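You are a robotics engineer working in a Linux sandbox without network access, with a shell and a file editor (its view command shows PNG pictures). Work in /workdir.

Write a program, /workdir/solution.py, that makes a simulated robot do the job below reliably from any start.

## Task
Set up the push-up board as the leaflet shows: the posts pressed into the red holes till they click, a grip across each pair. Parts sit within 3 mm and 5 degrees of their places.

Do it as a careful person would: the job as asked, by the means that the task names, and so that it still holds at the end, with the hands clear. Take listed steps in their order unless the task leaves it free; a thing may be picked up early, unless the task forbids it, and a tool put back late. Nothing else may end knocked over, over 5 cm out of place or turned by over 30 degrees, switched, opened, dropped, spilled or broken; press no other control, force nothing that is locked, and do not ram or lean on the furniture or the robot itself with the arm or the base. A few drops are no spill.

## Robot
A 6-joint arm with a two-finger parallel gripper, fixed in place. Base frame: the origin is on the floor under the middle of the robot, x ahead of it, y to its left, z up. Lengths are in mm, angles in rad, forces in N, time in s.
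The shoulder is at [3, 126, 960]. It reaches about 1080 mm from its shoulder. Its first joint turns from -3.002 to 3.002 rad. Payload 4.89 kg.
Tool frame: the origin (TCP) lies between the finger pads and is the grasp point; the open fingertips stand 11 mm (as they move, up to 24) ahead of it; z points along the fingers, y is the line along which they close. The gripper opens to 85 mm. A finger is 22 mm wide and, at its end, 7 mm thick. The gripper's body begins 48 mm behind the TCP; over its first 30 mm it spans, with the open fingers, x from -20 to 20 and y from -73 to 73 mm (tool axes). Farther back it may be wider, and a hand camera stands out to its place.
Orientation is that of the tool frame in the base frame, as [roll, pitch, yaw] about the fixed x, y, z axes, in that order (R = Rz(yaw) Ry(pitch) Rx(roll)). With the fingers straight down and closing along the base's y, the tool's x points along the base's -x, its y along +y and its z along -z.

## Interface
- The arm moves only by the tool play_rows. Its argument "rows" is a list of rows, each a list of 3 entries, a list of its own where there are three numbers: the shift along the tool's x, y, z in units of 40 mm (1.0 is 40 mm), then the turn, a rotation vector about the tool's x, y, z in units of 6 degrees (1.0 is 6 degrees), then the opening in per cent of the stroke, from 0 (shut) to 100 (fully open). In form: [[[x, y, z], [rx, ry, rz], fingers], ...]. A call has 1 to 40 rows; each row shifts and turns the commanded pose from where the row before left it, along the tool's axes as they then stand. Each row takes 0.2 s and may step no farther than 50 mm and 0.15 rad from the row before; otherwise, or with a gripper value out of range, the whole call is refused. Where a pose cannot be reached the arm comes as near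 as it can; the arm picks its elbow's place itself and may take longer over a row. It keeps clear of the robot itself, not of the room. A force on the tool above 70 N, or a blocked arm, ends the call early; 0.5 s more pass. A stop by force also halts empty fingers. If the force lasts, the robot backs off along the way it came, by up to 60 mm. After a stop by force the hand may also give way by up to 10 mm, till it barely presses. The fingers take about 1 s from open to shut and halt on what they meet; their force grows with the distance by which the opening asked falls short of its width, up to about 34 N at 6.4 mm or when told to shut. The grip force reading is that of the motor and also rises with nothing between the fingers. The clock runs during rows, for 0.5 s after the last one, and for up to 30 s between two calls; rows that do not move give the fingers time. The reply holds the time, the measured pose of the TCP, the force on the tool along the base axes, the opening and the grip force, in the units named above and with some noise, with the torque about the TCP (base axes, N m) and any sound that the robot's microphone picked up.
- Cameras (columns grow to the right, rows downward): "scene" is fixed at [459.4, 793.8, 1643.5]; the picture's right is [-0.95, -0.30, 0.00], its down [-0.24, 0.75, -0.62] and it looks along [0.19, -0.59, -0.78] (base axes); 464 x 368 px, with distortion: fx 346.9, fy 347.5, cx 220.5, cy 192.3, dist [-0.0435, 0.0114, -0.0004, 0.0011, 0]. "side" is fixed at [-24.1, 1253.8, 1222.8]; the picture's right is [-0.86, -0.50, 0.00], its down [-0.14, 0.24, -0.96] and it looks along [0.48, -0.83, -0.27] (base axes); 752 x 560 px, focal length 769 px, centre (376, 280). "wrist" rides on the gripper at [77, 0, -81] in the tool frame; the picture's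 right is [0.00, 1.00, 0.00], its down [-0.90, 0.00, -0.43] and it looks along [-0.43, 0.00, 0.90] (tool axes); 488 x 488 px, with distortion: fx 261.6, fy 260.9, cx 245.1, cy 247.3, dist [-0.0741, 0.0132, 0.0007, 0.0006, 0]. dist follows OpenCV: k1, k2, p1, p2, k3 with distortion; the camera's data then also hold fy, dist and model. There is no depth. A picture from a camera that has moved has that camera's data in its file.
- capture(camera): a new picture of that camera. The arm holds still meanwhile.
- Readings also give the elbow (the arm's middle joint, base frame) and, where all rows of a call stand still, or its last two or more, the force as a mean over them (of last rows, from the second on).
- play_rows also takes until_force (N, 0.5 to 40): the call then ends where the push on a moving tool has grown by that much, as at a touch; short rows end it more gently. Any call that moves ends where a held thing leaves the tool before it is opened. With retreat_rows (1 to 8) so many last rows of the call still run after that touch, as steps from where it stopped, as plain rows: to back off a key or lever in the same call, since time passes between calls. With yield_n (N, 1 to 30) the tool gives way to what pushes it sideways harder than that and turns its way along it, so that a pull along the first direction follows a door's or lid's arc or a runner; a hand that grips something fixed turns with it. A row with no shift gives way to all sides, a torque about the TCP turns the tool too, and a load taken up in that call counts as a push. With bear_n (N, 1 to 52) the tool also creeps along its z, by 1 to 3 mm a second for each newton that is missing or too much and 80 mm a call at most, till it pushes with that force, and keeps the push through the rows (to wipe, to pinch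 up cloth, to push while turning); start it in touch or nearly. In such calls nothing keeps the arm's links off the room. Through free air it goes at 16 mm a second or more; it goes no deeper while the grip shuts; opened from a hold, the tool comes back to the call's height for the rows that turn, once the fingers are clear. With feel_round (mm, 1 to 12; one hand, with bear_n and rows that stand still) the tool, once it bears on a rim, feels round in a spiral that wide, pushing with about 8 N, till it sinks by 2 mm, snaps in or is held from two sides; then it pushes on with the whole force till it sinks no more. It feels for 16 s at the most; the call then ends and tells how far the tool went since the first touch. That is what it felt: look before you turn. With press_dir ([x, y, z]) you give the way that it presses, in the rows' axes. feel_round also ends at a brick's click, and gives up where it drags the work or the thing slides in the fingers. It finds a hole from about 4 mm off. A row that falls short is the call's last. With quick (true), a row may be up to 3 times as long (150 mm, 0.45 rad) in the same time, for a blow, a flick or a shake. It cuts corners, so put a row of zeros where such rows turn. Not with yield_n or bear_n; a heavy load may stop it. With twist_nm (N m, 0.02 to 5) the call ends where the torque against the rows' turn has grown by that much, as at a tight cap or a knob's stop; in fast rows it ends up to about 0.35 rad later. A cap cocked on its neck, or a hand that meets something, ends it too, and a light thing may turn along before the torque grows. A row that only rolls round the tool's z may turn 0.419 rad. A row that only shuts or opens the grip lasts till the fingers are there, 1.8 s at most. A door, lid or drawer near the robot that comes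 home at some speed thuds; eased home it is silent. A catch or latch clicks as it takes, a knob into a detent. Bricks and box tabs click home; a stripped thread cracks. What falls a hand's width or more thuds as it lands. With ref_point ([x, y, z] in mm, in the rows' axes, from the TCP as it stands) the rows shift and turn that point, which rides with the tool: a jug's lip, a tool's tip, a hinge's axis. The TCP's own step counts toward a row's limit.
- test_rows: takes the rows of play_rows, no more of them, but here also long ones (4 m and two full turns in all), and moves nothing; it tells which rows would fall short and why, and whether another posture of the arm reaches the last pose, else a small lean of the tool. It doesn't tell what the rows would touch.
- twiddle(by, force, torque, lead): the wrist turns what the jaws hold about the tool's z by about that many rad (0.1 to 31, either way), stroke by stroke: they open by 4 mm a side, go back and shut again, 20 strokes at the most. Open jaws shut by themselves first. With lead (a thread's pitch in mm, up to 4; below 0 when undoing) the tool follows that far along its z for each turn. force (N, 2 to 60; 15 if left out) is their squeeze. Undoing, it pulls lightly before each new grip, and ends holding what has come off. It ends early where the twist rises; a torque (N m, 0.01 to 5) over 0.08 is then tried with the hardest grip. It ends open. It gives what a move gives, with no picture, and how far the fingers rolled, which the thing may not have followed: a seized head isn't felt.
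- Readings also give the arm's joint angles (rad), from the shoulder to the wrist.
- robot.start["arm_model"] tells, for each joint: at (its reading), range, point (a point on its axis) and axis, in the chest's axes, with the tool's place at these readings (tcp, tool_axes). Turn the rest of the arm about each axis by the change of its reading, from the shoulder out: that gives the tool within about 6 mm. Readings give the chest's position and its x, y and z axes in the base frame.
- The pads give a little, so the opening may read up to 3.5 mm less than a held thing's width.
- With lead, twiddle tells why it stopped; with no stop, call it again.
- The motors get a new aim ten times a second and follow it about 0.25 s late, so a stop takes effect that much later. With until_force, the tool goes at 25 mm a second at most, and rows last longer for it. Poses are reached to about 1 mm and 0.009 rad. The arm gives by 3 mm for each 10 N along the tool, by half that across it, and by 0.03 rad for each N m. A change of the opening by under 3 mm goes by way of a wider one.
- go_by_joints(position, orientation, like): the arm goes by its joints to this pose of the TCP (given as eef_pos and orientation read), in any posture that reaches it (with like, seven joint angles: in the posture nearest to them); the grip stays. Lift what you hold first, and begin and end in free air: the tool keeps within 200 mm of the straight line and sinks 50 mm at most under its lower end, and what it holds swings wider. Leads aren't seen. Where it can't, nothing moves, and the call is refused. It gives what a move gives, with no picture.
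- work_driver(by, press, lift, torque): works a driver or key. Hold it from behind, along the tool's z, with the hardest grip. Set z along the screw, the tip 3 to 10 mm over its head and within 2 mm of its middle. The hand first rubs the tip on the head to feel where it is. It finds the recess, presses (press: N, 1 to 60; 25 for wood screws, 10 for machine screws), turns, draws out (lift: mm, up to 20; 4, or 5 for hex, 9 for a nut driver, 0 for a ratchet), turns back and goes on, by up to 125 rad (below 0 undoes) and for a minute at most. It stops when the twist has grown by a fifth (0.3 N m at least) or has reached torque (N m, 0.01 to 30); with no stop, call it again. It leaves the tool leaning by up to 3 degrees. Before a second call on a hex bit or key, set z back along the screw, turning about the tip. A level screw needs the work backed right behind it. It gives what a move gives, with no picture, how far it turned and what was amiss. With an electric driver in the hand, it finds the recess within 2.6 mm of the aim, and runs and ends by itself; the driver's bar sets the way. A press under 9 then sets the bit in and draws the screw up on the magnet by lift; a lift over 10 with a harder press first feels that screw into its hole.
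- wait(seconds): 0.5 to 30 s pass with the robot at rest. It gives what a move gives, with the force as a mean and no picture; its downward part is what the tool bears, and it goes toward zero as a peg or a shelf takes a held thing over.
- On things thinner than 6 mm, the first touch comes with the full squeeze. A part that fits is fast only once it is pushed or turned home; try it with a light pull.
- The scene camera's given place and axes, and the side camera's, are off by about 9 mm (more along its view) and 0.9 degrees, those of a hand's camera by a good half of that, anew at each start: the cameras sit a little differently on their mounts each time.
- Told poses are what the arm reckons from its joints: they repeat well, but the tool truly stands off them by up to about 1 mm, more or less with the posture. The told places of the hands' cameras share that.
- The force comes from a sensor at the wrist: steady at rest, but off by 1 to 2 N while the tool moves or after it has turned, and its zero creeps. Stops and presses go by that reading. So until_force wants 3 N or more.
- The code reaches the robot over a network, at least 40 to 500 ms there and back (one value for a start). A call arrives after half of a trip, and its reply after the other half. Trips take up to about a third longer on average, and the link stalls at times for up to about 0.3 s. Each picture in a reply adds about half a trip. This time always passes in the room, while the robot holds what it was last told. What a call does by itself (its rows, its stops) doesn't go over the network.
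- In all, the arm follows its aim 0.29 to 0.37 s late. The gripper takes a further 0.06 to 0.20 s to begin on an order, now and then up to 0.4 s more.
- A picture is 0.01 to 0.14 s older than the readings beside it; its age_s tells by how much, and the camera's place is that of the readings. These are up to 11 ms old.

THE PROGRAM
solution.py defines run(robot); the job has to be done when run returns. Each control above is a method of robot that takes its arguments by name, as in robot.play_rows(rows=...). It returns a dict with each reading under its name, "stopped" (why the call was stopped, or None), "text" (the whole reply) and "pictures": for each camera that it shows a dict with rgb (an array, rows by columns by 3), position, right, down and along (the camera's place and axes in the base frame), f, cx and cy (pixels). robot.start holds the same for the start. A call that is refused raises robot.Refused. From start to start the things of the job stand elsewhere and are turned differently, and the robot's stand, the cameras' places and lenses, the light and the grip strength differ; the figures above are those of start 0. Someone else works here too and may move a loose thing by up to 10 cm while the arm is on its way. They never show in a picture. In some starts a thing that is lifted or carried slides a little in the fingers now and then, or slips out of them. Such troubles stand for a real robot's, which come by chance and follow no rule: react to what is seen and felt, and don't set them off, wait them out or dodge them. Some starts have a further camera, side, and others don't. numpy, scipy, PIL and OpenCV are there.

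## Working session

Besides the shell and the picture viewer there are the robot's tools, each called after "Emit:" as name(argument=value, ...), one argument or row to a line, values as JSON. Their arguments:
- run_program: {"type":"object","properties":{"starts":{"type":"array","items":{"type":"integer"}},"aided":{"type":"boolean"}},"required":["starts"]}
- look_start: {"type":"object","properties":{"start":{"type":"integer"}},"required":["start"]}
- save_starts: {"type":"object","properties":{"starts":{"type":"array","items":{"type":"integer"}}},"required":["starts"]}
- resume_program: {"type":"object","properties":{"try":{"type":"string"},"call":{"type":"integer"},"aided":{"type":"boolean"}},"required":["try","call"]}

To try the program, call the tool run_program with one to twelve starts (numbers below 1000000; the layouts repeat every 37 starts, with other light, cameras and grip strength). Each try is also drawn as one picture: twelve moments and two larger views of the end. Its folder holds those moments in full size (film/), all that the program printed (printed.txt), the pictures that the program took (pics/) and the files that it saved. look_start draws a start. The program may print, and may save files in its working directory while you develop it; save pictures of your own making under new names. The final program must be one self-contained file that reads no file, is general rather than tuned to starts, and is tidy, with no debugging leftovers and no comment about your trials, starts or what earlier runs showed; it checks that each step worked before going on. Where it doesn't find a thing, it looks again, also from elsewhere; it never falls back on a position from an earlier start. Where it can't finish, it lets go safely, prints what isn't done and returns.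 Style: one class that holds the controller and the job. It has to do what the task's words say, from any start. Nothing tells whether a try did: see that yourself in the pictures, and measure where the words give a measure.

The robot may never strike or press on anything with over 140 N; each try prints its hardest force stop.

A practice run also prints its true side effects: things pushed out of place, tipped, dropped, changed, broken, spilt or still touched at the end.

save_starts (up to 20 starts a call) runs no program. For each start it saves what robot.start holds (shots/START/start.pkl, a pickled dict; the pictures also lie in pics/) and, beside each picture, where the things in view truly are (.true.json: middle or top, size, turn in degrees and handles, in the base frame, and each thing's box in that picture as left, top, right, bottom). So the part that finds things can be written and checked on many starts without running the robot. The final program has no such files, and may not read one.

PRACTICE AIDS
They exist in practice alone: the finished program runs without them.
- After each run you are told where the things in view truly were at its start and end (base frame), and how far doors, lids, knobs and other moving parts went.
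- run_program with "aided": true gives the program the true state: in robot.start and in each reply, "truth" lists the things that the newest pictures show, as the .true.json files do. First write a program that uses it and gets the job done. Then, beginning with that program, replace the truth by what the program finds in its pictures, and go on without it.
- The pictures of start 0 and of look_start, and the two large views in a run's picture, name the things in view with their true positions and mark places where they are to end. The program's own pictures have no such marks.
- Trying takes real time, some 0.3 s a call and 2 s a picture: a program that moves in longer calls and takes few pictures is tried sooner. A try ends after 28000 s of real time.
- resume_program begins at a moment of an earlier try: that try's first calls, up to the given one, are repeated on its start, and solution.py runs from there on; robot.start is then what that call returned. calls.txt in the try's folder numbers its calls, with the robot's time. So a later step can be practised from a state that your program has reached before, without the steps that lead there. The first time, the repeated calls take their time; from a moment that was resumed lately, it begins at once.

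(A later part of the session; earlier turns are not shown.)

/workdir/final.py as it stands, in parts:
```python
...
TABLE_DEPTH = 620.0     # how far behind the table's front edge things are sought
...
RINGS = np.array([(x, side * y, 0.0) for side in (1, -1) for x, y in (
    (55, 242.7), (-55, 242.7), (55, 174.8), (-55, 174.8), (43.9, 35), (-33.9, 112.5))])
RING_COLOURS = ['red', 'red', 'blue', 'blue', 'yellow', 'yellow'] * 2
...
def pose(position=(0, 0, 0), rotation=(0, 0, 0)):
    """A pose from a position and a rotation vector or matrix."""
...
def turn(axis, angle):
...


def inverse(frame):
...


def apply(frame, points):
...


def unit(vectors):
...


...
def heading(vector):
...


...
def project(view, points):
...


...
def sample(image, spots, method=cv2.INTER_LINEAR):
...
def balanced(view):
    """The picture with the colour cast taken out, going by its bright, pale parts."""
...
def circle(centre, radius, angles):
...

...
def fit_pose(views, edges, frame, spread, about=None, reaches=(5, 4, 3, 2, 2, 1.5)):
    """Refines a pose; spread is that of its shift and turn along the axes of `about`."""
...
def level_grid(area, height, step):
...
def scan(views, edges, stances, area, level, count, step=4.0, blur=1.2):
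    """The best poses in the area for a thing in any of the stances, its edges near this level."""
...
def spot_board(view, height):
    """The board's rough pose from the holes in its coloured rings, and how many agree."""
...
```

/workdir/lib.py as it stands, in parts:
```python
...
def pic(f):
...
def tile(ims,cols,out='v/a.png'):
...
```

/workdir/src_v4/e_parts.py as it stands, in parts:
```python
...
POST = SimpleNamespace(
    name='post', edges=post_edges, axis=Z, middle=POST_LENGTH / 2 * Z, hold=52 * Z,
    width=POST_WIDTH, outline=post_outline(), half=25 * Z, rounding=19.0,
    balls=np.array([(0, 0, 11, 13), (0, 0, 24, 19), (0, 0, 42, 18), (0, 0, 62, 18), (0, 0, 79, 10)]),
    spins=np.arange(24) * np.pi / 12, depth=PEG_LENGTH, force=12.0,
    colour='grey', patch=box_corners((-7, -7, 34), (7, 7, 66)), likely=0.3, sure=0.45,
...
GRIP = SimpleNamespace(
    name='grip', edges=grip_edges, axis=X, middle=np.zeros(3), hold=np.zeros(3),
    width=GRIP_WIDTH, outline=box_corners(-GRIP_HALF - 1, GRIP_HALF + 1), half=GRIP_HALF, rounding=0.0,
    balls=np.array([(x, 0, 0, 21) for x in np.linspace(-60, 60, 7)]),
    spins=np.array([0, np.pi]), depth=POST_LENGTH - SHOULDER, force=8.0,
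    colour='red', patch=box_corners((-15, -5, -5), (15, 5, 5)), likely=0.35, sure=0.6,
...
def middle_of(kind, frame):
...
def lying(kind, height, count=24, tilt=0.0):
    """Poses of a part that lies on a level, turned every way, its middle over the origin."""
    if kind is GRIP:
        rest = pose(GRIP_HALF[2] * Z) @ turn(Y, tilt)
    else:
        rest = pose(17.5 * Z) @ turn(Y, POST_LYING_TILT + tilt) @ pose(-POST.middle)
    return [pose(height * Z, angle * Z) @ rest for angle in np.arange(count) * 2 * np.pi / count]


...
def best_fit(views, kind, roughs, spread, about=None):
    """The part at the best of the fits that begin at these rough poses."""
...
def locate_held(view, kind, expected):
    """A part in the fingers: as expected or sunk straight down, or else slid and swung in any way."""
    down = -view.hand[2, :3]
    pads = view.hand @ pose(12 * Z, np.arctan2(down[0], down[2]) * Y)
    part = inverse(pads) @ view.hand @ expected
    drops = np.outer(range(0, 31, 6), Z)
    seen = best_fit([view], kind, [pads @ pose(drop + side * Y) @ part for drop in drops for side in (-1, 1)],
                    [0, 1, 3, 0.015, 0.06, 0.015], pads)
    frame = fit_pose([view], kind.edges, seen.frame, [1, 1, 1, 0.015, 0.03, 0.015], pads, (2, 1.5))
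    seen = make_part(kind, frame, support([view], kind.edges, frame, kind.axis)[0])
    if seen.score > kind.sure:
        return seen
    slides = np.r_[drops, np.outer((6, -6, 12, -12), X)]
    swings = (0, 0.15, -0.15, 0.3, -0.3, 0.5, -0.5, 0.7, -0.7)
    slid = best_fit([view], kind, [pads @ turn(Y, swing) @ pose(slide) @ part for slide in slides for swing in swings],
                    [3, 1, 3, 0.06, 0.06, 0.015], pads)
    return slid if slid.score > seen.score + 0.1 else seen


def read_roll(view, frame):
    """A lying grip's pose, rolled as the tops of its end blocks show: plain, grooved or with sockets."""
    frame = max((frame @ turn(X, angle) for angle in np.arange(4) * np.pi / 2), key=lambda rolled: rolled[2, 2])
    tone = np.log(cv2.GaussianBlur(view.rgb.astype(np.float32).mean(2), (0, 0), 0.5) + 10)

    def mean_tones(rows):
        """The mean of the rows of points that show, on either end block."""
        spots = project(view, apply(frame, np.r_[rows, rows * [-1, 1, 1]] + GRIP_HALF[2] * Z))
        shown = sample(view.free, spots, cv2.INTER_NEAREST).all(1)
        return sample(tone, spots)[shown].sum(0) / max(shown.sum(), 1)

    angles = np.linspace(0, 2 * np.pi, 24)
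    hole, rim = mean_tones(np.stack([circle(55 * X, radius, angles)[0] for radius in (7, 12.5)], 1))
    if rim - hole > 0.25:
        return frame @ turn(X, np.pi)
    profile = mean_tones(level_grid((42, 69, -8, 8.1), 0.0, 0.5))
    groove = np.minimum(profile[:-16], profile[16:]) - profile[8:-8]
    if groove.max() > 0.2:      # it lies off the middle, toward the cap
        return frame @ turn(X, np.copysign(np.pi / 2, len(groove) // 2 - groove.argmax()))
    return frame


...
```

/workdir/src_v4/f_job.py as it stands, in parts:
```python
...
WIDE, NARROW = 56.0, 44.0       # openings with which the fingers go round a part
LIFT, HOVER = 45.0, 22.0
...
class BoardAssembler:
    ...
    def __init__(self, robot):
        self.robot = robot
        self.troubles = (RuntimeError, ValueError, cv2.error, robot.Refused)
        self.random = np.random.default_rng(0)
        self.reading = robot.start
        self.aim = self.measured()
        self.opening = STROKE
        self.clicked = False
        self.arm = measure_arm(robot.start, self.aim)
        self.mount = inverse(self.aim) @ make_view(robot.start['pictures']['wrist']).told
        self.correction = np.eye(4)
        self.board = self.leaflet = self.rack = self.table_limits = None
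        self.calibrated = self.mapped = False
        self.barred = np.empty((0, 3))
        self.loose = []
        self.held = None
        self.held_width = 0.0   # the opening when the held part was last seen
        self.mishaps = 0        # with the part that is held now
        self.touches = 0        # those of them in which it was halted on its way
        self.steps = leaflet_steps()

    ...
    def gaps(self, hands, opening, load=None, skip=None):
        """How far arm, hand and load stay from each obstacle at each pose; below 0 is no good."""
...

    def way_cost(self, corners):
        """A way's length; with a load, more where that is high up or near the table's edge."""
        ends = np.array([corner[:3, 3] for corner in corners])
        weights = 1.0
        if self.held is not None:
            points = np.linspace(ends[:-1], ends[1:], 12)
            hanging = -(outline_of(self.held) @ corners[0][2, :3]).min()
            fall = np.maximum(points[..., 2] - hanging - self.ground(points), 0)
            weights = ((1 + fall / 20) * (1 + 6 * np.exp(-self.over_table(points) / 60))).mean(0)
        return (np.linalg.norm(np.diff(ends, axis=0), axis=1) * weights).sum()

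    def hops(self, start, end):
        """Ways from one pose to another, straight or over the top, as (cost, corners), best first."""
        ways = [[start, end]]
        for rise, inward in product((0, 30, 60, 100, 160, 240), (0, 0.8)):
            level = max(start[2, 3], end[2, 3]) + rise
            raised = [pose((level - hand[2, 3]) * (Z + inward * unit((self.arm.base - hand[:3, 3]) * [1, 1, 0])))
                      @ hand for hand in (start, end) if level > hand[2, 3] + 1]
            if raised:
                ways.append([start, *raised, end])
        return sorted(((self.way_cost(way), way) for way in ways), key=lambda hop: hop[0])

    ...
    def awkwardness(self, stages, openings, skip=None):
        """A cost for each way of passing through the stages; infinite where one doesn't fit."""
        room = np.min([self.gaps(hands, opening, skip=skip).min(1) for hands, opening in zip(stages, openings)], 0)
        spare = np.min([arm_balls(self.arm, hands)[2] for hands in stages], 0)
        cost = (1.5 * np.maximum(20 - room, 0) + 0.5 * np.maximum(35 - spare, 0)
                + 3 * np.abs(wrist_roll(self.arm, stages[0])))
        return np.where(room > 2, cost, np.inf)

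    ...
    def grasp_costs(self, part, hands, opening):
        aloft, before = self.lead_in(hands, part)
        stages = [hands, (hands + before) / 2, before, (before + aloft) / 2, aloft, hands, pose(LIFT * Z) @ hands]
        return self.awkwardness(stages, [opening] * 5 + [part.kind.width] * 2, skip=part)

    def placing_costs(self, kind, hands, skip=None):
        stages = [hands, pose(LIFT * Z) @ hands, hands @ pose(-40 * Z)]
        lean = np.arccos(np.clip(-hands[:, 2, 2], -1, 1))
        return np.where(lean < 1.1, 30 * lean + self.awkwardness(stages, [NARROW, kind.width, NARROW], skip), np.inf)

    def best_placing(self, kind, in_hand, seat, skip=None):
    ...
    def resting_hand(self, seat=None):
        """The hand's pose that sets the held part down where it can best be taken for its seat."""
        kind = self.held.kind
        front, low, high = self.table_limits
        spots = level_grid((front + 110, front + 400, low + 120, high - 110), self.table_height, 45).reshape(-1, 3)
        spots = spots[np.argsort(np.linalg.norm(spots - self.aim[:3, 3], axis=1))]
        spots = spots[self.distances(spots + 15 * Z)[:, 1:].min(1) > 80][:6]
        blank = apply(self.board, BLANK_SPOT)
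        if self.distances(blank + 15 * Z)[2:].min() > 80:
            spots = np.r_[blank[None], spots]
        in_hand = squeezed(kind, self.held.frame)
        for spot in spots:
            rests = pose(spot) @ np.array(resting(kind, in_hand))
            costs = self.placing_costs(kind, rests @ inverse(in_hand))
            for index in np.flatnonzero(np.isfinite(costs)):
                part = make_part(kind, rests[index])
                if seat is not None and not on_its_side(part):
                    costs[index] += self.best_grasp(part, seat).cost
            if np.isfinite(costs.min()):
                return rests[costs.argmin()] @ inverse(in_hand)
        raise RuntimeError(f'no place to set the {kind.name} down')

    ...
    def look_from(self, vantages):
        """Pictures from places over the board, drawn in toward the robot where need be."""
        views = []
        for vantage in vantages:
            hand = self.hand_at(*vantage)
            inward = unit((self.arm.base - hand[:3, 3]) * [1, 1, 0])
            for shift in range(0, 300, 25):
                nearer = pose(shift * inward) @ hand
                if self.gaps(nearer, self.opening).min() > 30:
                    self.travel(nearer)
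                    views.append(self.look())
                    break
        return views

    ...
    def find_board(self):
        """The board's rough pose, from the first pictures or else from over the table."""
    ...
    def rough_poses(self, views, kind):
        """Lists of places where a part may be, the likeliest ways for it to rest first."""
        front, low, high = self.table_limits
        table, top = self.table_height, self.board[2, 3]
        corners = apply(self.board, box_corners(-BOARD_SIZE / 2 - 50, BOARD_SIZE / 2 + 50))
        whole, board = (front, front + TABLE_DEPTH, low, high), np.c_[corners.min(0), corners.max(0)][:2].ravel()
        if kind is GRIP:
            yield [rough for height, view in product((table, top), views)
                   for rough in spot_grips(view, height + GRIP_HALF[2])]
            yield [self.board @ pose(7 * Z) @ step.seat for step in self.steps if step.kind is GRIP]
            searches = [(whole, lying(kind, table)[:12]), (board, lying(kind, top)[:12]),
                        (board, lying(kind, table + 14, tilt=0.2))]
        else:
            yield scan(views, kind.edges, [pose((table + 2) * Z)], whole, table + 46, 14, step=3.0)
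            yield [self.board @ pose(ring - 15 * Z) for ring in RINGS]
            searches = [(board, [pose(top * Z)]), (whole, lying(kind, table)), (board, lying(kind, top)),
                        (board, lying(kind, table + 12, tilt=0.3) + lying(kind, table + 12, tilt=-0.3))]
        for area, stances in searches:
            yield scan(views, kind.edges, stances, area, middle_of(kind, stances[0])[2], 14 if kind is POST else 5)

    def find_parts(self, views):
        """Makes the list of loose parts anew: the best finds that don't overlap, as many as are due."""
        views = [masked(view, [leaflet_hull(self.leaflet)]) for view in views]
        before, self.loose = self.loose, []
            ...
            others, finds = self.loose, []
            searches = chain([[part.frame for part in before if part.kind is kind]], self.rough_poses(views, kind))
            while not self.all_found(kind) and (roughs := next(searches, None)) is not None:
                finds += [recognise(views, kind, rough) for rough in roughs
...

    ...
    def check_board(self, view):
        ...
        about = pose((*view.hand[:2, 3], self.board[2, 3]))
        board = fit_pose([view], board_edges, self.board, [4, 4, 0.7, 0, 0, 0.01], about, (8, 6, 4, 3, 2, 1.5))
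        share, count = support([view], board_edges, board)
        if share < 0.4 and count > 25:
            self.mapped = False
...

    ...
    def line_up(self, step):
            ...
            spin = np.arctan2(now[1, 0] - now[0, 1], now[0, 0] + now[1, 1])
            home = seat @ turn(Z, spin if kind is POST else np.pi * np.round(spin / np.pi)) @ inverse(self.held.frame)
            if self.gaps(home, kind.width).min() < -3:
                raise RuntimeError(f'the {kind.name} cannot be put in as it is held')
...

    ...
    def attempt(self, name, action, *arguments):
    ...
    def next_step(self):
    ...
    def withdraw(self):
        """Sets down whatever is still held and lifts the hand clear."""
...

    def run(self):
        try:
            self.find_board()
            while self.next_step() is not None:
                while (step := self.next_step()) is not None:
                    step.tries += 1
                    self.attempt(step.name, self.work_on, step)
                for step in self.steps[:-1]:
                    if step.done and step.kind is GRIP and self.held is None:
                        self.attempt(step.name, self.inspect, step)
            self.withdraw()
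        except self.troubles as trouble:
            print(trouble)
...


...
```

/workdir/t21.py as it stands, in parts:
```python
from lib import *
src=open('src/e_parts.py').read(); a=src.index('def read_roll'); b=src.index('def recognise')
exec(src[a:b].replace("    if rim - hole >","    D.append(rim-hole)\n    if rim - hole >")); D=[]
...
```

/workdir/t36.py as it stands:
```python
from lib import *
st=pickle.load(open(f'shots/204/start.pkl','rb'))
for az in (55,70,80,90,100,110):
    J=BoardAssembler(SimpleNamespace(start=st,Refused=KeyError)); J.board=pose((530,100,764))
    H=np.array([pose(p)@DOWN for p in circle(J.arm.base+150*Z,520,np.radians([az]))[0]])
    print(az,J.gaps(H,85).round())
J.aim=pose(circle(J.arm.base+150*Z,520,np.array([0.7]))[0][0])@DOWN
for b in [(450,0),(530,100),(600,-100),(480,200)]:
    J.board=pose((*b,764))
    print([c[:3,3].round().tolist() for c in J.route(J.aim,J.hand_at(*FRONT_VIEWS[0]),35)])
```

```bash
cd /workdir && python3 - <<'E'
def sub(f,pairs):
    s=open(f).read()
    for a,b in pairs:
        assert s.count(a)==1,(a,s.count(a))
        s=s.replace(a,b)
    open(f,'w').write(s)
sub('src/e_parts.py',[
("""    slid = best_fit([view], kind, [pads @ turn(Y, swing) @ pose(slide) @ part for slide in slides for swing in swings],
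                    [3, 1, 3, 0.06, 0.06, 0.015], pads)
""","""    roughs = [pads @ turn(Y, swing) @ pose(slide) @ part for slide, swing in product(slides, swings)]
    slid = best_fit([view], kind, roughs, [3, 1, 3, 0.06, 0.06, 0.015], pads)
"""),
("""    frame = max((frame @ turn(X, angle) for angle in np.arange(4) * np.pi / 2), key=lambda rolled: rolled[2, 2])
""","""    rolls = [frame @ turn(X, angle) for angle in np.arange(4) * np.pi / 2]
    frame = max(rolls, key=lambda rolled: rolled[2, 2])
"""),
])
sub('src/f_job.py',[
("""            raised = [pose((level - hand[2, 3]) * (Z + inward * unit((self.arm.base - hand[:3, 3]) * [1, 1, 0])))
                      @ hand for hand in (start, end) if level > hand[2, 3] + 1]
""","""            raised = [pose((level - hand[2, 3]) * (Z + inward * self.toward_robot(hand))) @ hand
                      for hand in (start, end) if level > hand[2, 3] + 1]
"""),
("""            inward = unit((self.arm.base - hand[:3, 3]) * [1, 1, 0])
            for shift in range(0, 300, 25):
                nearer = pose(shift * inward) @ hand
""","""            for shift in range(0, 300, 25):
                nearer = pose(shift * self.toward_robot(hand)) @ hand
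"""),
("""    def way_cost(self, corners):""","""    def toward_robot(self, hand):
        return unit((self.arm.base - hand[:3, 3]) * [1, 1, 0])

    def way_cost(self, corners):"""),
("""        room = np.min([self.gaps(hands, opening, skip=skip).min(1) for hands, opening in zip(stages, openings)], 0)
""","""        room = np.min([self.gaps(hands, opening, skip=skip).min(1)
                       for hands, opening in zip(stages, openings)], 0)
"""),
("""        stages = [hands, (hands + before) / 2, before, (before + aloft) / 2, aloft, hands, pose(LIFT * Z) @ hands]
        return self.awkwardness(stages, [opening] * 5 + [part.kind.width] * 2, skip=part)
""","""        coming = [hands, (hands + before) / 2, before, (before + aloft) / 2, aloft]
        leaving = [hands, pose(LIFT * Z) @ hands]
        return self.awkwardness(coming + leaving, [opening] * 5 + [part.kind.width] * 2, skip=part)
"""),
("""        return np.where(lean < 1.1, 30 * lean + self.awkwardness(stages, [NARROW, kind.width, NARROW], skip), np.inf)
""","""        costs = 30 * lean + self.awkwardness(stages, [NARROW, kind.width, NARROW], skip)
        return np.where(lean < 1.1, costs, np.inf)
"""),
("""        spots = level_grid((front + 110, front + 400, low + 120, high - 110), self.table_height, 45).reshape(-1, 3)
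""","""        area = (front + 110, front + 400, low + 120, high - 110)
        spots = level_grid(area, self.table_height, 45).reshape(-1, 3)
"""),
("""        whole, board = (front, front + TABLE_DEPTH, low, high), np.c_[corners.min(0), corners.max(0)][:2].ravel()
""","""        whole = (front, front + TABLE_DEPTH, low, high)
        board = np.c_[corners.min(0), corners.max(0)][:2].ravel()
"""),
("""            yield scan(views, kind.edges, stances, area, middle_of(kind, stances[0])[2], 14 if kind is POST else 5)
""","""            level = middle_of(kind, stances[0])[2]
            yield scan(views, kind.edges, stances, area, level, 14 if kind is POST else 5)
"""),
("""            searches = chain([[part.frame for part in before if part.kind is kind]], self.rough_poses(views, kind))
""","""            last_seen = [part.frame for part in before if part.kind is kind]
            searches = chain([last_seen], self.rough_poses(views, kind))
"""),
("""        board = fit_pose([view], board_edges, self.board, [4, 4, 0.7, 0, 0, 0.01], about, (8, 6, 4, 3, 2, 1.5))
""","""        board = fit_pose([view], board_edges, self.board, [4, 4, 0.7, 0, 0, 0.01], about,
                         reaches=(8, 6, 4, 3, 2, 1.5))
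"""),
("""            home = seat @ turn(Z, spin if kind is POST else np.pi * np.round(spin / np.pi)) @ inverse(self.held.frame)
""","""            if kind is GRIP:
                spin = np.pi * np.round(spin / np.pi)
            home = seat @ turn(Z, spin) @ inverse(self.held.frame)
"""),
("""    def run(self):
        try:
            self.find_board()
            while self.next_step() is not None:
                while (step := self.next_step()) is not None:
                    step.tries += 1
                    self.attempt(step.name, self.work_on, step)
                for step in self.steps[:-1]:
                    if step.done and step.kind is GRIP and self.held is None:
                        self.attempt(step.name, self.inspect, step)
            self.withdraw()
        except""","""    def assemble(self):
        \"\"\"Works through the steps, then again through any that a last look shows undone.\"\"\"
        while self.next_step() is not None:
            while (step := self.next_step()) is not None:
                step.tries += 1
                self.attempt(step.name, self.work_on, step)
            for step in self.steps[:-1]:
                if step.done and step.kind is GRIP and self.held is None:
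                    self.attempt(step.name, self.inspect, step)

    def run(self):
        try:
            self.find_board()
            try:
                self.assemble()
            finally:
                self.withdraw()
        except"""),
("(RuntimeError, ValueError, cv2.error, robot.Refused)","(RuntimeError, ValueError, IndexError, cv2.error, robot.Refused)"),
])
E
./build.sh; awk 'length>110{print FILENAME":"FNR": "length}' src/[a-f]*.py; python3 t36.py | tail -2
```

```text
1691 solution.py
[[540.0, -430.0, 1069.0]]
[[420.0, -130.0, 1069.0]]
```

Emit:
run_program(
  starts=[445,446,447,452,454,455,456,458,460,461,466,468],
)

```text
start 445: the program ran to its end; ended at 324 s after 130 calls; force stops 0; side effects: none; picture: runs/022_start445/film.png
truly, at the start (base frame, mm): handle grip middle [611.0, -130.0, 757.0], turned 24.0 degrees; handle grip middle [781.0, -83.0, 757.0], turned -2.0 degrees; handle post middle [490.0, 507.0, 784.0], turned -80.0 degrees; handle post middle [585.0, 588.0, 789.0], turned -90.0 degrees; handle post middle [920.0, 556.0, 784.0], turned 152.0 degrees; handle post middle [814.0, 456.0, 784.0], turned 51.0 degrees
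truly, at the end (base frame, mm): handle grip middle [629.0, 7.0, 836.0], turned 0.0 degrees; handle grip middle [629.0, 493.0, 836.0], turned 0.0 degrees; handle post middle [574.0, 493.0, 790.0], turned -94.0 degrees; handle post middle [684.0, 493.0, 790.0], turned -104.0 degrees; handle post middle [574.0, 7.0, 790.0], turned 92.0 degrees; handle post middle [684.0, 7.0, 790.0], turned -39.0 degrees; push-up board middle [629.0, 250.0, 752.0], turned -90.0 degrees
truly, parts that move: light switch rocker turns from -7 (shut) to 7 (open) degrees: 7 at the start, 7 to 7 on the way, 7 at the end
the board is set up

start 446: the program ran to its end; ended at 23 s after 12 calls; force stops 0; side effects: none; picture: runs/022_start446/film.png
truly, at the start (base frame, mm): handle grip middle [882.0, -328.0, 757.0], turned -147.0 degrees; handle grip middle [716.0, -209.0, 757.0], turned -6.0 degrees; handle post middle [539.0, 222.0, 784.0], turned -176.0 degrees; handle post middle [681.0, 528.0, 784.0], turned 68.0 degrees; handle post middle [837.0, 446.0, 784.0], turned -137.0 degrees; handle post middle [549.0, 527.0, 784.0], turned -6.0 degrees
truly, at the end (base frame, mm): handle grip middle [882.0, -328.0, 757.0], turned -147.0 degrees; handle grip middle [716.0, -209.0, 757.0], turned -6.0 degrees; handle post middle [539.0, 222.0, 784.0], turned -176.0 degrees; handle post middle [681.0, 528.0, 784.0], turned 68.0 degrees; handle post middle [837.0, 446.0, 784.0], turned -137.0 degrees; handle post middle [549.0, 527.0, 784.0], turned -6.0 degrees
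truly, parts that move: light switch rocker turns from -7 (shut) to 7 (open) degrees: 7 at the start, 7 to 7 on the way, 7 at the end
n
    self.assemble()
    ~~~~~~~~~~~~~^^
  File "solution.py", line 1598, in assemble
    self.attempt(step.name, self.work_on, step)
    ~~~~~~~~~~~~^^^^^^^^^^^^^^^^^^^^^^^^^^^^^^^
  File "solution.py", line 1563, in attempt
    action(*arguments)
    ~~~~~~^^^^^^^^^^^^
  File "solution.py", line 1647, in g
    if name in ('work_on','inspect','withdraw'): _say(f'!! {a[0].name if a else name}: {e}', _part(_last['loc']) if 'seen' in str(e) or 'sit' in str(e) else '')
                                                                                                   ~~~~~^^^^^^^
KeyError: 'loc'

start 447: the program ran to its end; ended at 296 s after 123 calls; force stops 0; side effects: none; picture: runs/022_start447/film.png
truly, at the start (base frame, mm): handle grip middle [489.0, -141.0, 757.0], turned 123.0 degrees; handle grip middle [642.0, -181.0, 757.0], turned 61.0 degrees; handle post middle [380.0, 620.0, 784.0], turned -118.0 degrees; handle post middle [376.0, 409.0, 784.0], turned 70.0 degrees; handle post middle [808.0, 435.0, 784.0], turned -177.0 degrees; handle post middle [551.0, 631.0, 784.0], turned -177.0 degrees; push-up board middle [530.0, 250.0, 752.0], turned -90.0 degrees
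truly, at the end (base frame, mm): handle grip middle [529.0, 7.0, 836.0], turned -179.0 degrees; handle grip middle [530.0, 492.0, 836.0], turned 180.0 degrees; handle post middle [584.0, 493.0, 790.0], turned -133.0 degrees; handle post middle [474.0, 7.0, 790.0], turned 25.0 degrees; handle post middle [584.0, 7.0, 790.0], turned 152.0 degrees; handle post middle [474.0, 493.0, 790.0], turned -177.0 degrees; push-up board middle [529.0, 250.0, 752.0], turned -90.0 degrees
truly, parts that move: light switch rocker turns from -7 (shut) to 7 (open) degrees: 7 at the start, 7 to 7 on the way, 7 at the end
the board is set up

start 452: the program ran to its end; ended at 304 s after 125 calls; force stops 0; side effects: none; picture: runs/022_start452/film.png
truly, at the start (base frame, mm): handle grip middle [547.0, -272.0, 757.0], turned 0.0 degrees; handle grip middle [604.0, -185.0, 757.0], turned -177.0 degrees; handle post middle [515.0, 488.0, 789.0], turned -90.0 degrees; handle post middle [837.0, 510.0, 784.0], turned -165.0 degrees; handle post middle [486.0, 372.0, 784.0], turned -127.0 degrees; handle post middle [453.0, 442.0, 784.0], turned 99.0 degrees; push-up board middle [630.0, 150.0, 752.0], turned -90.0 degrees
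truly, at the end (base frame, mm): handle grip middle [629.0, 392.0, 836.0], turned 0.0 degrees; handle grip middle [630.0, -93.0, 836.0], turned -180.0 degrees; handle post middle [684.0, 393.0, 790.0], turned -106.0 degrees; handle post middle [574.0, -93.0, 790.0], turned -165.0 degrees; handle post middle [684.0, -93.0, 790.0], turned -172.0 degrees; handle post middle [574.0, 393.0, 790.0], turned 55.0 degrees; push-up board middle [629.0, 150.0, 752.0], turned -90.0 degrees; leaflet middle [901.0, 255.0, 873.0], turned -89.0 degrees
truly, parts that move: light switch rocker turns from -7 (shut) to 7 (open) degrees: 7 at the start, 7 to 7 on the way, 7 at the end
the board is set up

start 454: the program ran to its end; ended at 303 s after 126 calls; force stops 0; side effects: none; picture: runs/022_start454/film.png
truly, at the start (base frame, mm): handle grip middle [529.0, -106.0, 757.0], turned 30.0 degrees; handle grip middle [731.0, -178.0, 757.0], turned 175.0 degrees; handle post middle [800.0, 607.0, 784.0], turned -163.0 degrees; handle post middle [471.0, 622.0, 784.0], turned -85.0 degrees; handle post middle [812.0, 442.0, 784.0], turned -61.0 degrees; handle post middle [477.0, 521.0, 784.0], turned 93.0 degrees; light switch rocker middle [650.0, -386.0, 1143.0], turned to 7.0 degrees (shut -7.0, open 7.0)
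truly, at the end (base frame, mm): handle grip middle [631.0, 7.0, 836.0], turned 0.0 degrees; handle grip middle [630.0, 493.0, 836.0], turned 180.0 degrees; handle post middle [685.0, 7.0, 790.0], turned 173.0 degrees; handle post middle [684.0, 493.0, 790.0], turned -100.0 degrees; handle post middle [575.0, 7.0, 790.0], turned -76.0 degrees; handle post middle [574.0, 493.0, 790.0], turned 79.0 degrees; push-up board middle [630.0, 250.0, 752.0], turned -90.0 degrees
truly, parts that move: light switch rocker turns from -7 (shut) to 7 (open) degrees: 7 at the start, 7 to 7 on the way, 7 at the end
the board is set up

start 455: the program ran to its end; ended at 436 s after 153 calls; force stops 0; side effects: none; picture: runs/022_start455/film.png
truly, at the start (base frame, mm): handle grip middle [437.0, -275.0, 757.0], turned 78.0 degrees; handle grip middle [746.0, -267.0, 757.0], turned 102.0 degrees; handle post middle [362.0, 430.0, 784.0], turned -115.0 degrees; handle post middle [392.0, 220.0, 784.0], turned 174.0 degrees; handle post middle [797.0, 369.0, 757.0], turned 66.0 degrees; handle post middle [712.0, 431.0, 757.0], turned 88.0 degrees
truly, at the end (base frame, mm): handle grip middle [528.0, -143.0, 836.0], turned 180.0 degrees; handle grip middle [529.0, 343.0, 836.0], turned -180.0 degrees; handle post middle [584.0, 343.0, 790.0], turned -145.0 degrees; handle post middle [474.0, 343.0, 790.0], turned -172.0 degrees; handle post middle [474.0, -143.0, 790.0], turned 64.0 degrees; handle post middle [584.0, -143.0, 790.0], turned 140.0 degrees; push-up board middle [529.0, 100.0, 752.0], turned -90.0 degrees; leaflet middle [789.0, 76.0, 873.0], turned -96.0 degrees
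truly, parts that move: light switch rocker turns from -7 (shut) to 7 (open) degrees: 7 at the start, 7 to 7 on the way, 7 at the end
the board is set up

start 456: the program ran to its end; ended at 356 s after 154 calls; force stops 0; side effects: none; picture: runs/022_start456/film.png
truly, at the start (base frame, mm): handle grip middle [538.0, -240.0, 757.0], turned 63.0 degrees; handle grip middle [688.0, -217.0, 757.0], turned -56.0 degrees; handle post middle [453.0, 558.0, 784.0], turned 1.0 degrees; handle post middle [487.0, 408.0, 784.0], turned -85.0 degrees; handle post middle [531.0, 582.0, 784.0], turned 115.0 degrees; handle post middle [852.0, 490.0, 784.0], turned 56.0 degrees; push-up board middle [630.0, 200.0, 752.0], turned -90.0 degrees; leaflet middle [879.0, 196.0, 873.0], turned -94.0 degrees
truly, at the end (base frame, mm): handle grip middle [629.0, -43.0, 836.0], turned 180.0 degrees; handle grip middle [630.0, 443.0, 836.0], turned 0.0 degrees; handle post middle [575.0, 443.0, 790.0], turned -7.0 degrees; handle post middle [574.0, -43.0, 790.0], turned -130.0 degrees; handle post middle [685.0, 443.0, 790.0], turned 100.0 degrees; handle post middle [684.0, -43.0, 790.0], turned 41.0 degrees; push-up board middle [629.0, 200.0, 752.0], turned -90.0 degrees; leaflet middle [879.0, 196.0, 873.0], turned -94.0 degrees
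truly, parts that move: light switch rocker turns from -7 (shut) to 7 (open) degrees: 7 at the start, 7 to 7 on the way, 7 at the end
right grip: the grip slipped out of the fingers
the board is set up

start 458: the program ran to its end; ended at 290 s after 130 calls; force stops 0; side effects: none; picture: runs/022_start458/film.png
truly, at the start (base frame, mm): handle grip middle [560.0, -166.0, 757.0], turned 28.0 degrees; handle grip middle [790.0, -138.0, 757.0], turned -3.0 degrees; handle post middle [454.0, 576.0, 784.0], turned 138.0 degrees; handle post middle [474.0, 264.0, 784.0], turned -125.0 degrees; handle post middle [490.0, 345.0, 784.0], turned -16.0 degrees; handle post middle [479.0, 424.0, 784.0], turned -142.0 degrees; push-up board middle [630.0, 250.0, 752.0], turned -90.0 degrees; leaflet middle [850.0, 277.0, 873.0], turned -89.0 degrees
truly, at the end (base frame, mm): handle grip middle [629.0, 7.0, 836.0], turned 0.0 degrees; handle grip middle [630.0, 493.0, 836.0], turned 0.0 degrees; handle post middle [685.0, 493.0, 790.0], turned 123.0 degrees; handle post middle [574.0, 8.0, 790.0], turned -155.0 degrees; handle post middle [684.0, 7.0, 790.0], turned -61.0 degrees; handle post middle [575.0, 494.0, 790.0], turned -157.0 degrees; push-up board middle [629.0, 251.0, 752.0], turned -90.0 degrees; leaflet middle [850.0, 277.0, 873.0], turned -89.0 degrees
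left grip: the grip was halted on its way
the board is set up

start 460: the program ran to its end; ended at 394 s after 159 calls; force stops 0; side effects: none; picture: runs/022_start460/film.png
truly, at the start (base frame, mm): handle grip middle [502.0, -288.0, 757.0], turned -160.0 degrees; handle grip middle [674.0, -176.0, 757.0], turned 156.0 degrees; handle post middle [870.0, 469.0, 784.0], turned -159.0 degrees; handle post middle [412.0, 437.0, 784.0], turned -6.0 degrees; handle post middle [410.0, 534.0, 784.0], turned 116.0 degrees; handle post middle [734.0, 500.0, 784.0], turned -154.0 degrees
truly, at the end (base frame, mm): handle grip middle [580.0, 443.0, 836.0], turned 180.0 degrees; handle grip middle [579.0, -43.0, 836.0], turned -180.0 degrees; handle post middle [524.0, -43.0, 790.0], turned -178.0 degrees; handle post middle [634.0, -43.0, 790.0], turned -49.0 degrees; handle post middle [635.0, 443.0, 790.0], turned 105.0 degrees; handle post middle [525.0, 443.0, 790.0], turned -155.0 degrees; push-up board middle [579.0, 200.0, 752.0], turned -90.0 degrees; leaflet middle [798.0, 170.0, 873.0], turned -91.0 degrees
truly, parts that move: light switch rocker turns from -7 (shut) to 7 (open) degrees: 7 at the start, 7 to 7 on the way, 7 at the end
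left grip: the fingers met something on their way to the grip
far right post: the post has slid in the fingers
the board is set up

start 461: the program ran to its end; ended at 315 s after 127 calls; force stops 0; side effects: none; picture: runs/022_start461/film.png
truly, at the start (base frame, mm): handle grip middle [682.0, -119.0, 757.0], turned 26.0 degrees; handle grip middle [761.0, -242.0, 757.0], turned -153.0 degrees; handle post middle [559.0, 615.0, 784.0], turned -66.0 degrees; handle post middle [967.0, 443.0, 784.0], turned 72.0 degrees; handle post middle [563.0, 350.0, 784.0], turned -51.0 degrees; handle post middle [873.0, 599.0, 784.0], turned -54.0 degrees
truly, at the end (base frame, mm): handle grip middle [729.0, 6.0, 836.0], turned 0.0 degrees; handle grip middle [730.0, 493.0, 836.0], turned -180.0 degrees; handle post middle [785.0, 493.0, 790.0], turned -80.0 degrees; handle post middle [674.0, 7.0, 790.0], turned 56.0 degrees; handle post middle [784.0, 7.0, 790.0], turned -76.0 degrees; handle post middle [675.0, 493.0, 790.0], turned -40.0 degrees; push-up board middle [729.0, 250.0, 752.0], turned -90.0 degrees; leaflet middle [978.0, 170.0, 873.0], turned -84.0 degrees
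truly, parts that move: light switch rocker turns from -7 (shut) to 7 (open) degrees: 7 at the start, 7 to 7 on the way, 7 at the end
the board is set up

start 466: the program ran to its end; ended at 369 s after 145 calls; force stops 0; side effects: none; picture: runs/022_start466/film.png
truly, at the start (base frame, mm): handle grip middle [424.0, -189.0, 757.0], turned 156.0 degrees; handle grip middle [681.0, -173.0, 757.0], turned 174.0 degrees; handle post middle [386.0, 232.0, 784.0], turned 47.0 degrees; handle post middle [387.0, 499.0, 784.0], turned 66.0 degrees; handle post middle [705.0, 511.0, 784.0], turned -88.0 degrees; handle post middle [715.0, 572.0, 784.0], turned -61.0 degrees; push-up board middle [530.0, 250.0, 752.0], turned -90.0 degrees; leaflet middle [780.0, 252.0, 873.0], turned -95.0 degrees
truly, at the end (base frame, mm): handle grip middle [529.0, 492.0, 836.0], turned -180.0 degrees; handle grip middle [528.0, 6.0, 836.0], turned 180.0 degrees; handle post middle [473.0, 7.0, 790.0], turned 17.0 degrees; handle post middle [583.0, 7.0, 790.0], turned 21.0 degrees; handle post middle [474.0, 493.0, 790.0], turned -133.0 degrees; handle post middle [584.0, 493.0, 790.0], turned -91.0 degrees; push-up board middle [529.0, 250.0, 752.0], turned -90.0 degrees; leaflet middle [780.0, 252.0, 873.0], turned -95.0 degrees
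truly, parts that move: light switch rocker turns from -7 (shut) to 7 (open) degrees: 7 at the start, 7 to 7 on the way, 7 at the end
left grip: the grip is not where it was seen
the board is set up

start 468: the program ran to its end; ended at 329 s after 127 calls; force stops 0; side effects: none; picture: runs/022_start468/film.png
truly, at the start (base frame, mm): handle grip middle [603.0, -347.0, 757.0], turned 107.0 degrees; handle grip middle [607.0, -197.0, 757.0], turned -11.0 degrees; handle post middle [426.0, 272.0, 784.0], turned 150.0 degrees; handle post middle [727.0, 410.0, 784.0], turned 96.0 degrees; handle post middle [558.0, 526.0, 784.0], turned -6.0 degrees; handle post middle [816.0, 497.0, 784.0], turned -141.0 degrees; push-up board middle [580.0, 150.0, 752.0], turned -90.0 degrees; leaflet middle [839.0, 140.0, 873.0], turned -94.0 degrees
truly, at the end (base frame, mm): handle grip middle [578.0, 393.0, 836.0], turned -180.0 degrees; handle grip middle [579.0, -93.0, 836.0], turned 0.0 degrees; handle post middle [524.0, -93.0, 790.0], turned 93.0 degrees; handle post middle [634.0, -93.0, 790.0], turned 19.0 degrees; handle post middle [634.0, 393.0, 790.0], turned -5.0 degrees; handle post middle [524.0, 393.0, 790.0], turned -125.0 degrees; push-up board middle [579.0, 150.0, 752.0], turned -90.0 degrees; leaflet middle [839.0, 140.0, 873.0], turned -94.0 degrees
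truly, parts that move: light switch rocker turns from -7 (shut) to 7 (open) degrees: 7 at the start, 7 to 7 on the way, 7 at the end
the board is set up
```

```bash
cd /workdir && head -20 runs/022_start446/dev.txt | cut -c1-200; cat > t37.py <<'E'
from lib import *
fs=sorted(glob.glob('runs/022_start446/pics/*.png')); print(fs)
ims=[]
for f in fs:
    v=pic(f); b,c=spot_board(v,764); print(f,c,None if b is None else b[:3,3].round())
    ims.append(cv2.resize(v.rgb[...,::-1],(400,400)))
tile(ims[:8],4)
E
python3 t37.py
```

```text
route [0.0s] 1
  #1 t3.8 n14  [637.7, -181.0, 1068.2] F[0.3, 0.0, -0.1] w85.2 g0.1
  #2 capture 
route [0.0s] 1
  #3 t6.2 n7  [628.2, 89.8, 999.1] F[1.2, 0.9, 0.1] w85.2 g0.0
  #4 capture 
route [0.0s] 1
  #5 t8.7 n8  [588.9, 289.8, 1000.3] F[-0.8, -0.4, -0.6] w85.2 g0.1
  #6 capture 
route [0.0s] 1
  #7 t11.2 n6  [658.5, 489.2, 1050.5] F[0.2, -0.5, -0.7] w85.2 g0.0
  #8 capture 
map_room [2.1s] board [400.8 256.2 573.3] rv[  0.    0.  176.9] leaflet [642. 246. 549.] lim [  87. -184.  806.] corr [  -6.6  -44.6 -154.1]
route [0.0s] 1
  #9 t17.7 n17  [370.0, -37.6, 788.5] F[1.4, 2.9, -0.6] w85.2 g0.1
  #10 capture 
route [0.0s] 1
  #11 t22.7 n20  [253.1, 664.5, 779.3] F[2.4, 2.6, -2.8] w85.2 g0.2
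  #12 capture 
Traceback (most recent call last):
['runs/022_start446/pics/000_scene.png', 'runs/022_start446/pics/000_side.png', 'runs/022_start446/pics/000_wrist.png', 'runs/022_start446/pics/002_wrist.png', 'runs/022_start446/pics/005_wrist.png', 'runs/022_start446/pics/007_wrist.png', 'runs/022_start446/pics/010_wrist.png', 'runs/022_start446/pics/013_wrist.png', 'runs/022_start446/pics/015_wrist.png']
runs/022_start446/pics/000_scene.png 10 [698. 149. 764.]
runs/022_start446/pics/000_side.png 8 [689. 146. 764.]
runs/022_start446/pics/000_wrist.png 0 None
runs/022_start446/pics/002_wrist.png 7 [680. 146. 764.]
runs/022_start446/pics/005_wrist.png 0 None
runs/022_start446/pics/007_wrist.png 8 [680. 147. 764.]
runs/022_start446/pics/010_wrist.png 5 [682. 149. 764.]
runs/022_start446/pics/013_wrist.png 0 None
runs/022_start446/pics/015_wrist.png 0 None
```

View /workdir/v/a.png

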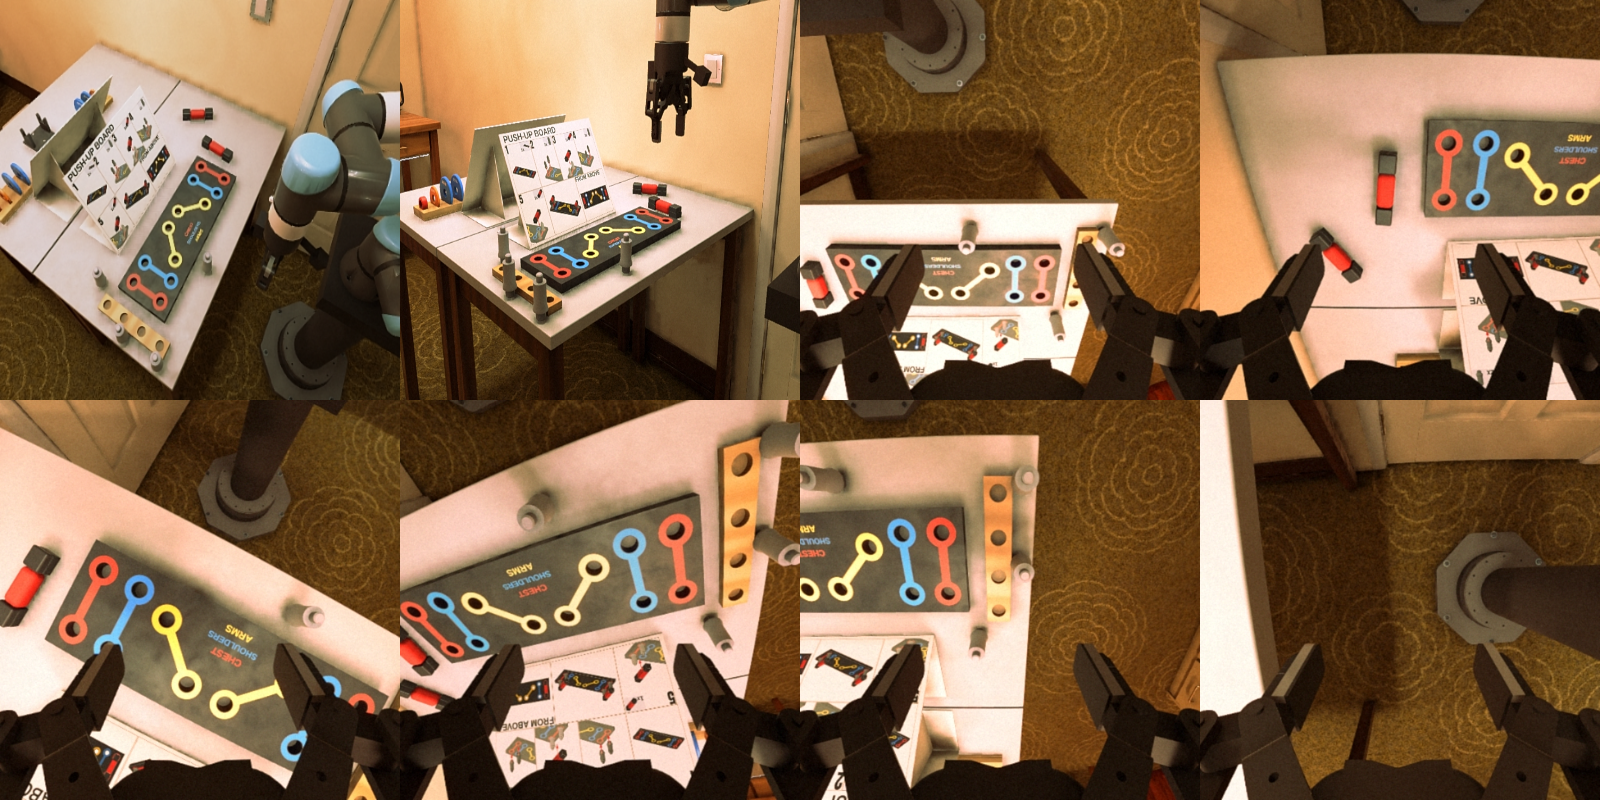

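```bash
cd /workdir && cat > t38.py <<'E'
from lib import *
fs=sorted(glob.glob('runs/022_start446/pics/*.png'))[:7]
B=pose((680,150,764))
for f in fs:
    v=pic(f); b,c=spot_board(v,764); print(f[-14:],c,None if b is None else round(np.degrees(heading(b[:3,0]))))
    hsv=cv2.cvtColor(balanced(v),cv2.COLOR_RGB2HSV)
    fb=fit_pose([v],board_edges,fit_pose([v],board_edges,B,[16]*3+[0.02]*3,reaches=(12,8,5)),[6]*3+[0.02]*3)
    out={}
    for r,n in zip(RINGS,RING_COLOURS):
        sp=project(v,apply(fb,circle(r,19,np.arange(12)*np.pi/6)[0]))
        if sample(v.free,sp,cv2.INTER_NEAREST).all(): out.setdefault(n,[]).append(np.median(sample(hsv,sp),0).round(2).tolist())
    for n,o in out.items(): print('   ',n,np.round(o,2).tolist()[:4])
E
python3 t38.py
```

```text
/000_scene.png 10 0
    red [[17.1, 0.54, 0.62], [31.04, 0.39, 0.44], [13.54, 0.56, 0.67], [18.01, 0.54, 0.43]]
    blue [[201.43, 0.47, 0.6], [164.92, 0.25, 0.43], [199.4, 0.43, 0.63], [194.57, 0.33, 0.4]]
    yellow [[65.56, 0.34, 0.5], [63.24, 0.37, 0.43], [63.35, 0.35, 0.53], [64.37, 0.38, 0.42]]
s/000_side.png 8 1
    red [[10.62, 0.62, 0.99], [9.89, 0.65, 1.0], [12.93, 0.56, 0.93], [11.47, 0.6, 0.92]]
    blue [[203.17, 0.57, 1.11], [204.97, 0.6, 1.12], [202.29, 0.51, 1.06], [203.82, 0.55, 1.08]]
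    yellow [[77.47, 0.3, 1.08], [73.03, 0.38, 1.1], [78.31, 0.29, 1.09], [73.8, 0.36, 1.09]]
/000_wrist.png 0 None
    red [[11.09, 0.31, 1.0], [10.74, 0.34, 1.0], [13.27, 0.44, 0.98], [13.13, 0.46, 1.0]]
    blue [[201.01, 0.09, 1.0], [200.69, 0.16, 1.01], [25.13, 0.58, 0.22], [193.42, 0.31, 1.01]]
    yellow [[60.26, 0.05, 1.0], [61.36, 0.04, 1.01], [57.11, 0.06, 1.0], [26.54, 0.52, 0.29]]
/002_wrist.png 7 0
    yellow [[74.96, 0.43, 1.12], [75.64, 0.41, 1.12], [74.29, 0.44, 1.12]]
    red [[12.95, 0.58, 1.0], [10.67, 0.63, 1.0]]
    blue [[205.65, 0.58, 1.19], [207.68, 0.62, 1.19]]
/005_wrist.png 0 None
    red [[28.53, 0.56, 0.14], [12.65, 0.62, 0.9], [13.83, 0.56, 1.0], [9.38, 0.7, 1.0]]
    blue [[203.7, 0.55, 1.18], [32.38, 0.59, 0.35], [165.02, 0.56, 0.69], [212.23, 0.68, 1.15]]
    yellow [[82.41, 0.25, 1.11], [30.64, 0.51, 0.25], [87.38, 0.21, 1.11], [64.11, 0.65, 1.05]]
/007_wrist.png 8 -180
    red [[15.14, 0.55, 1.0], [14.47, 0.59, 1.0], [12.43, 0.6, 0.98], [11.05, 0.64, 0.99]]
    blue [[199.97, 0.47, 1.1], [202.09, 0.51, 1.1], [198.59, 0.55, 1.06], [201.0, 0.6, 1.07]]
    yellow [[86.14, 0.18, 1.09], [82.43, 0.2, 1.09], [83.01, 0.2, 1.08], [75.76, 0.27, 1.08]]
/010_wrist.png 5 1
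    red [[14.69, 0.56, 1.0], [9.15, 0.71, 1.0]]
    blue [[201.59, 0.53, 1.11], [207.37, 0.61, 1.1]]
    yellow [[77.94, 0.21, 1.07], [70.46, 0.38, 1.07]]
```

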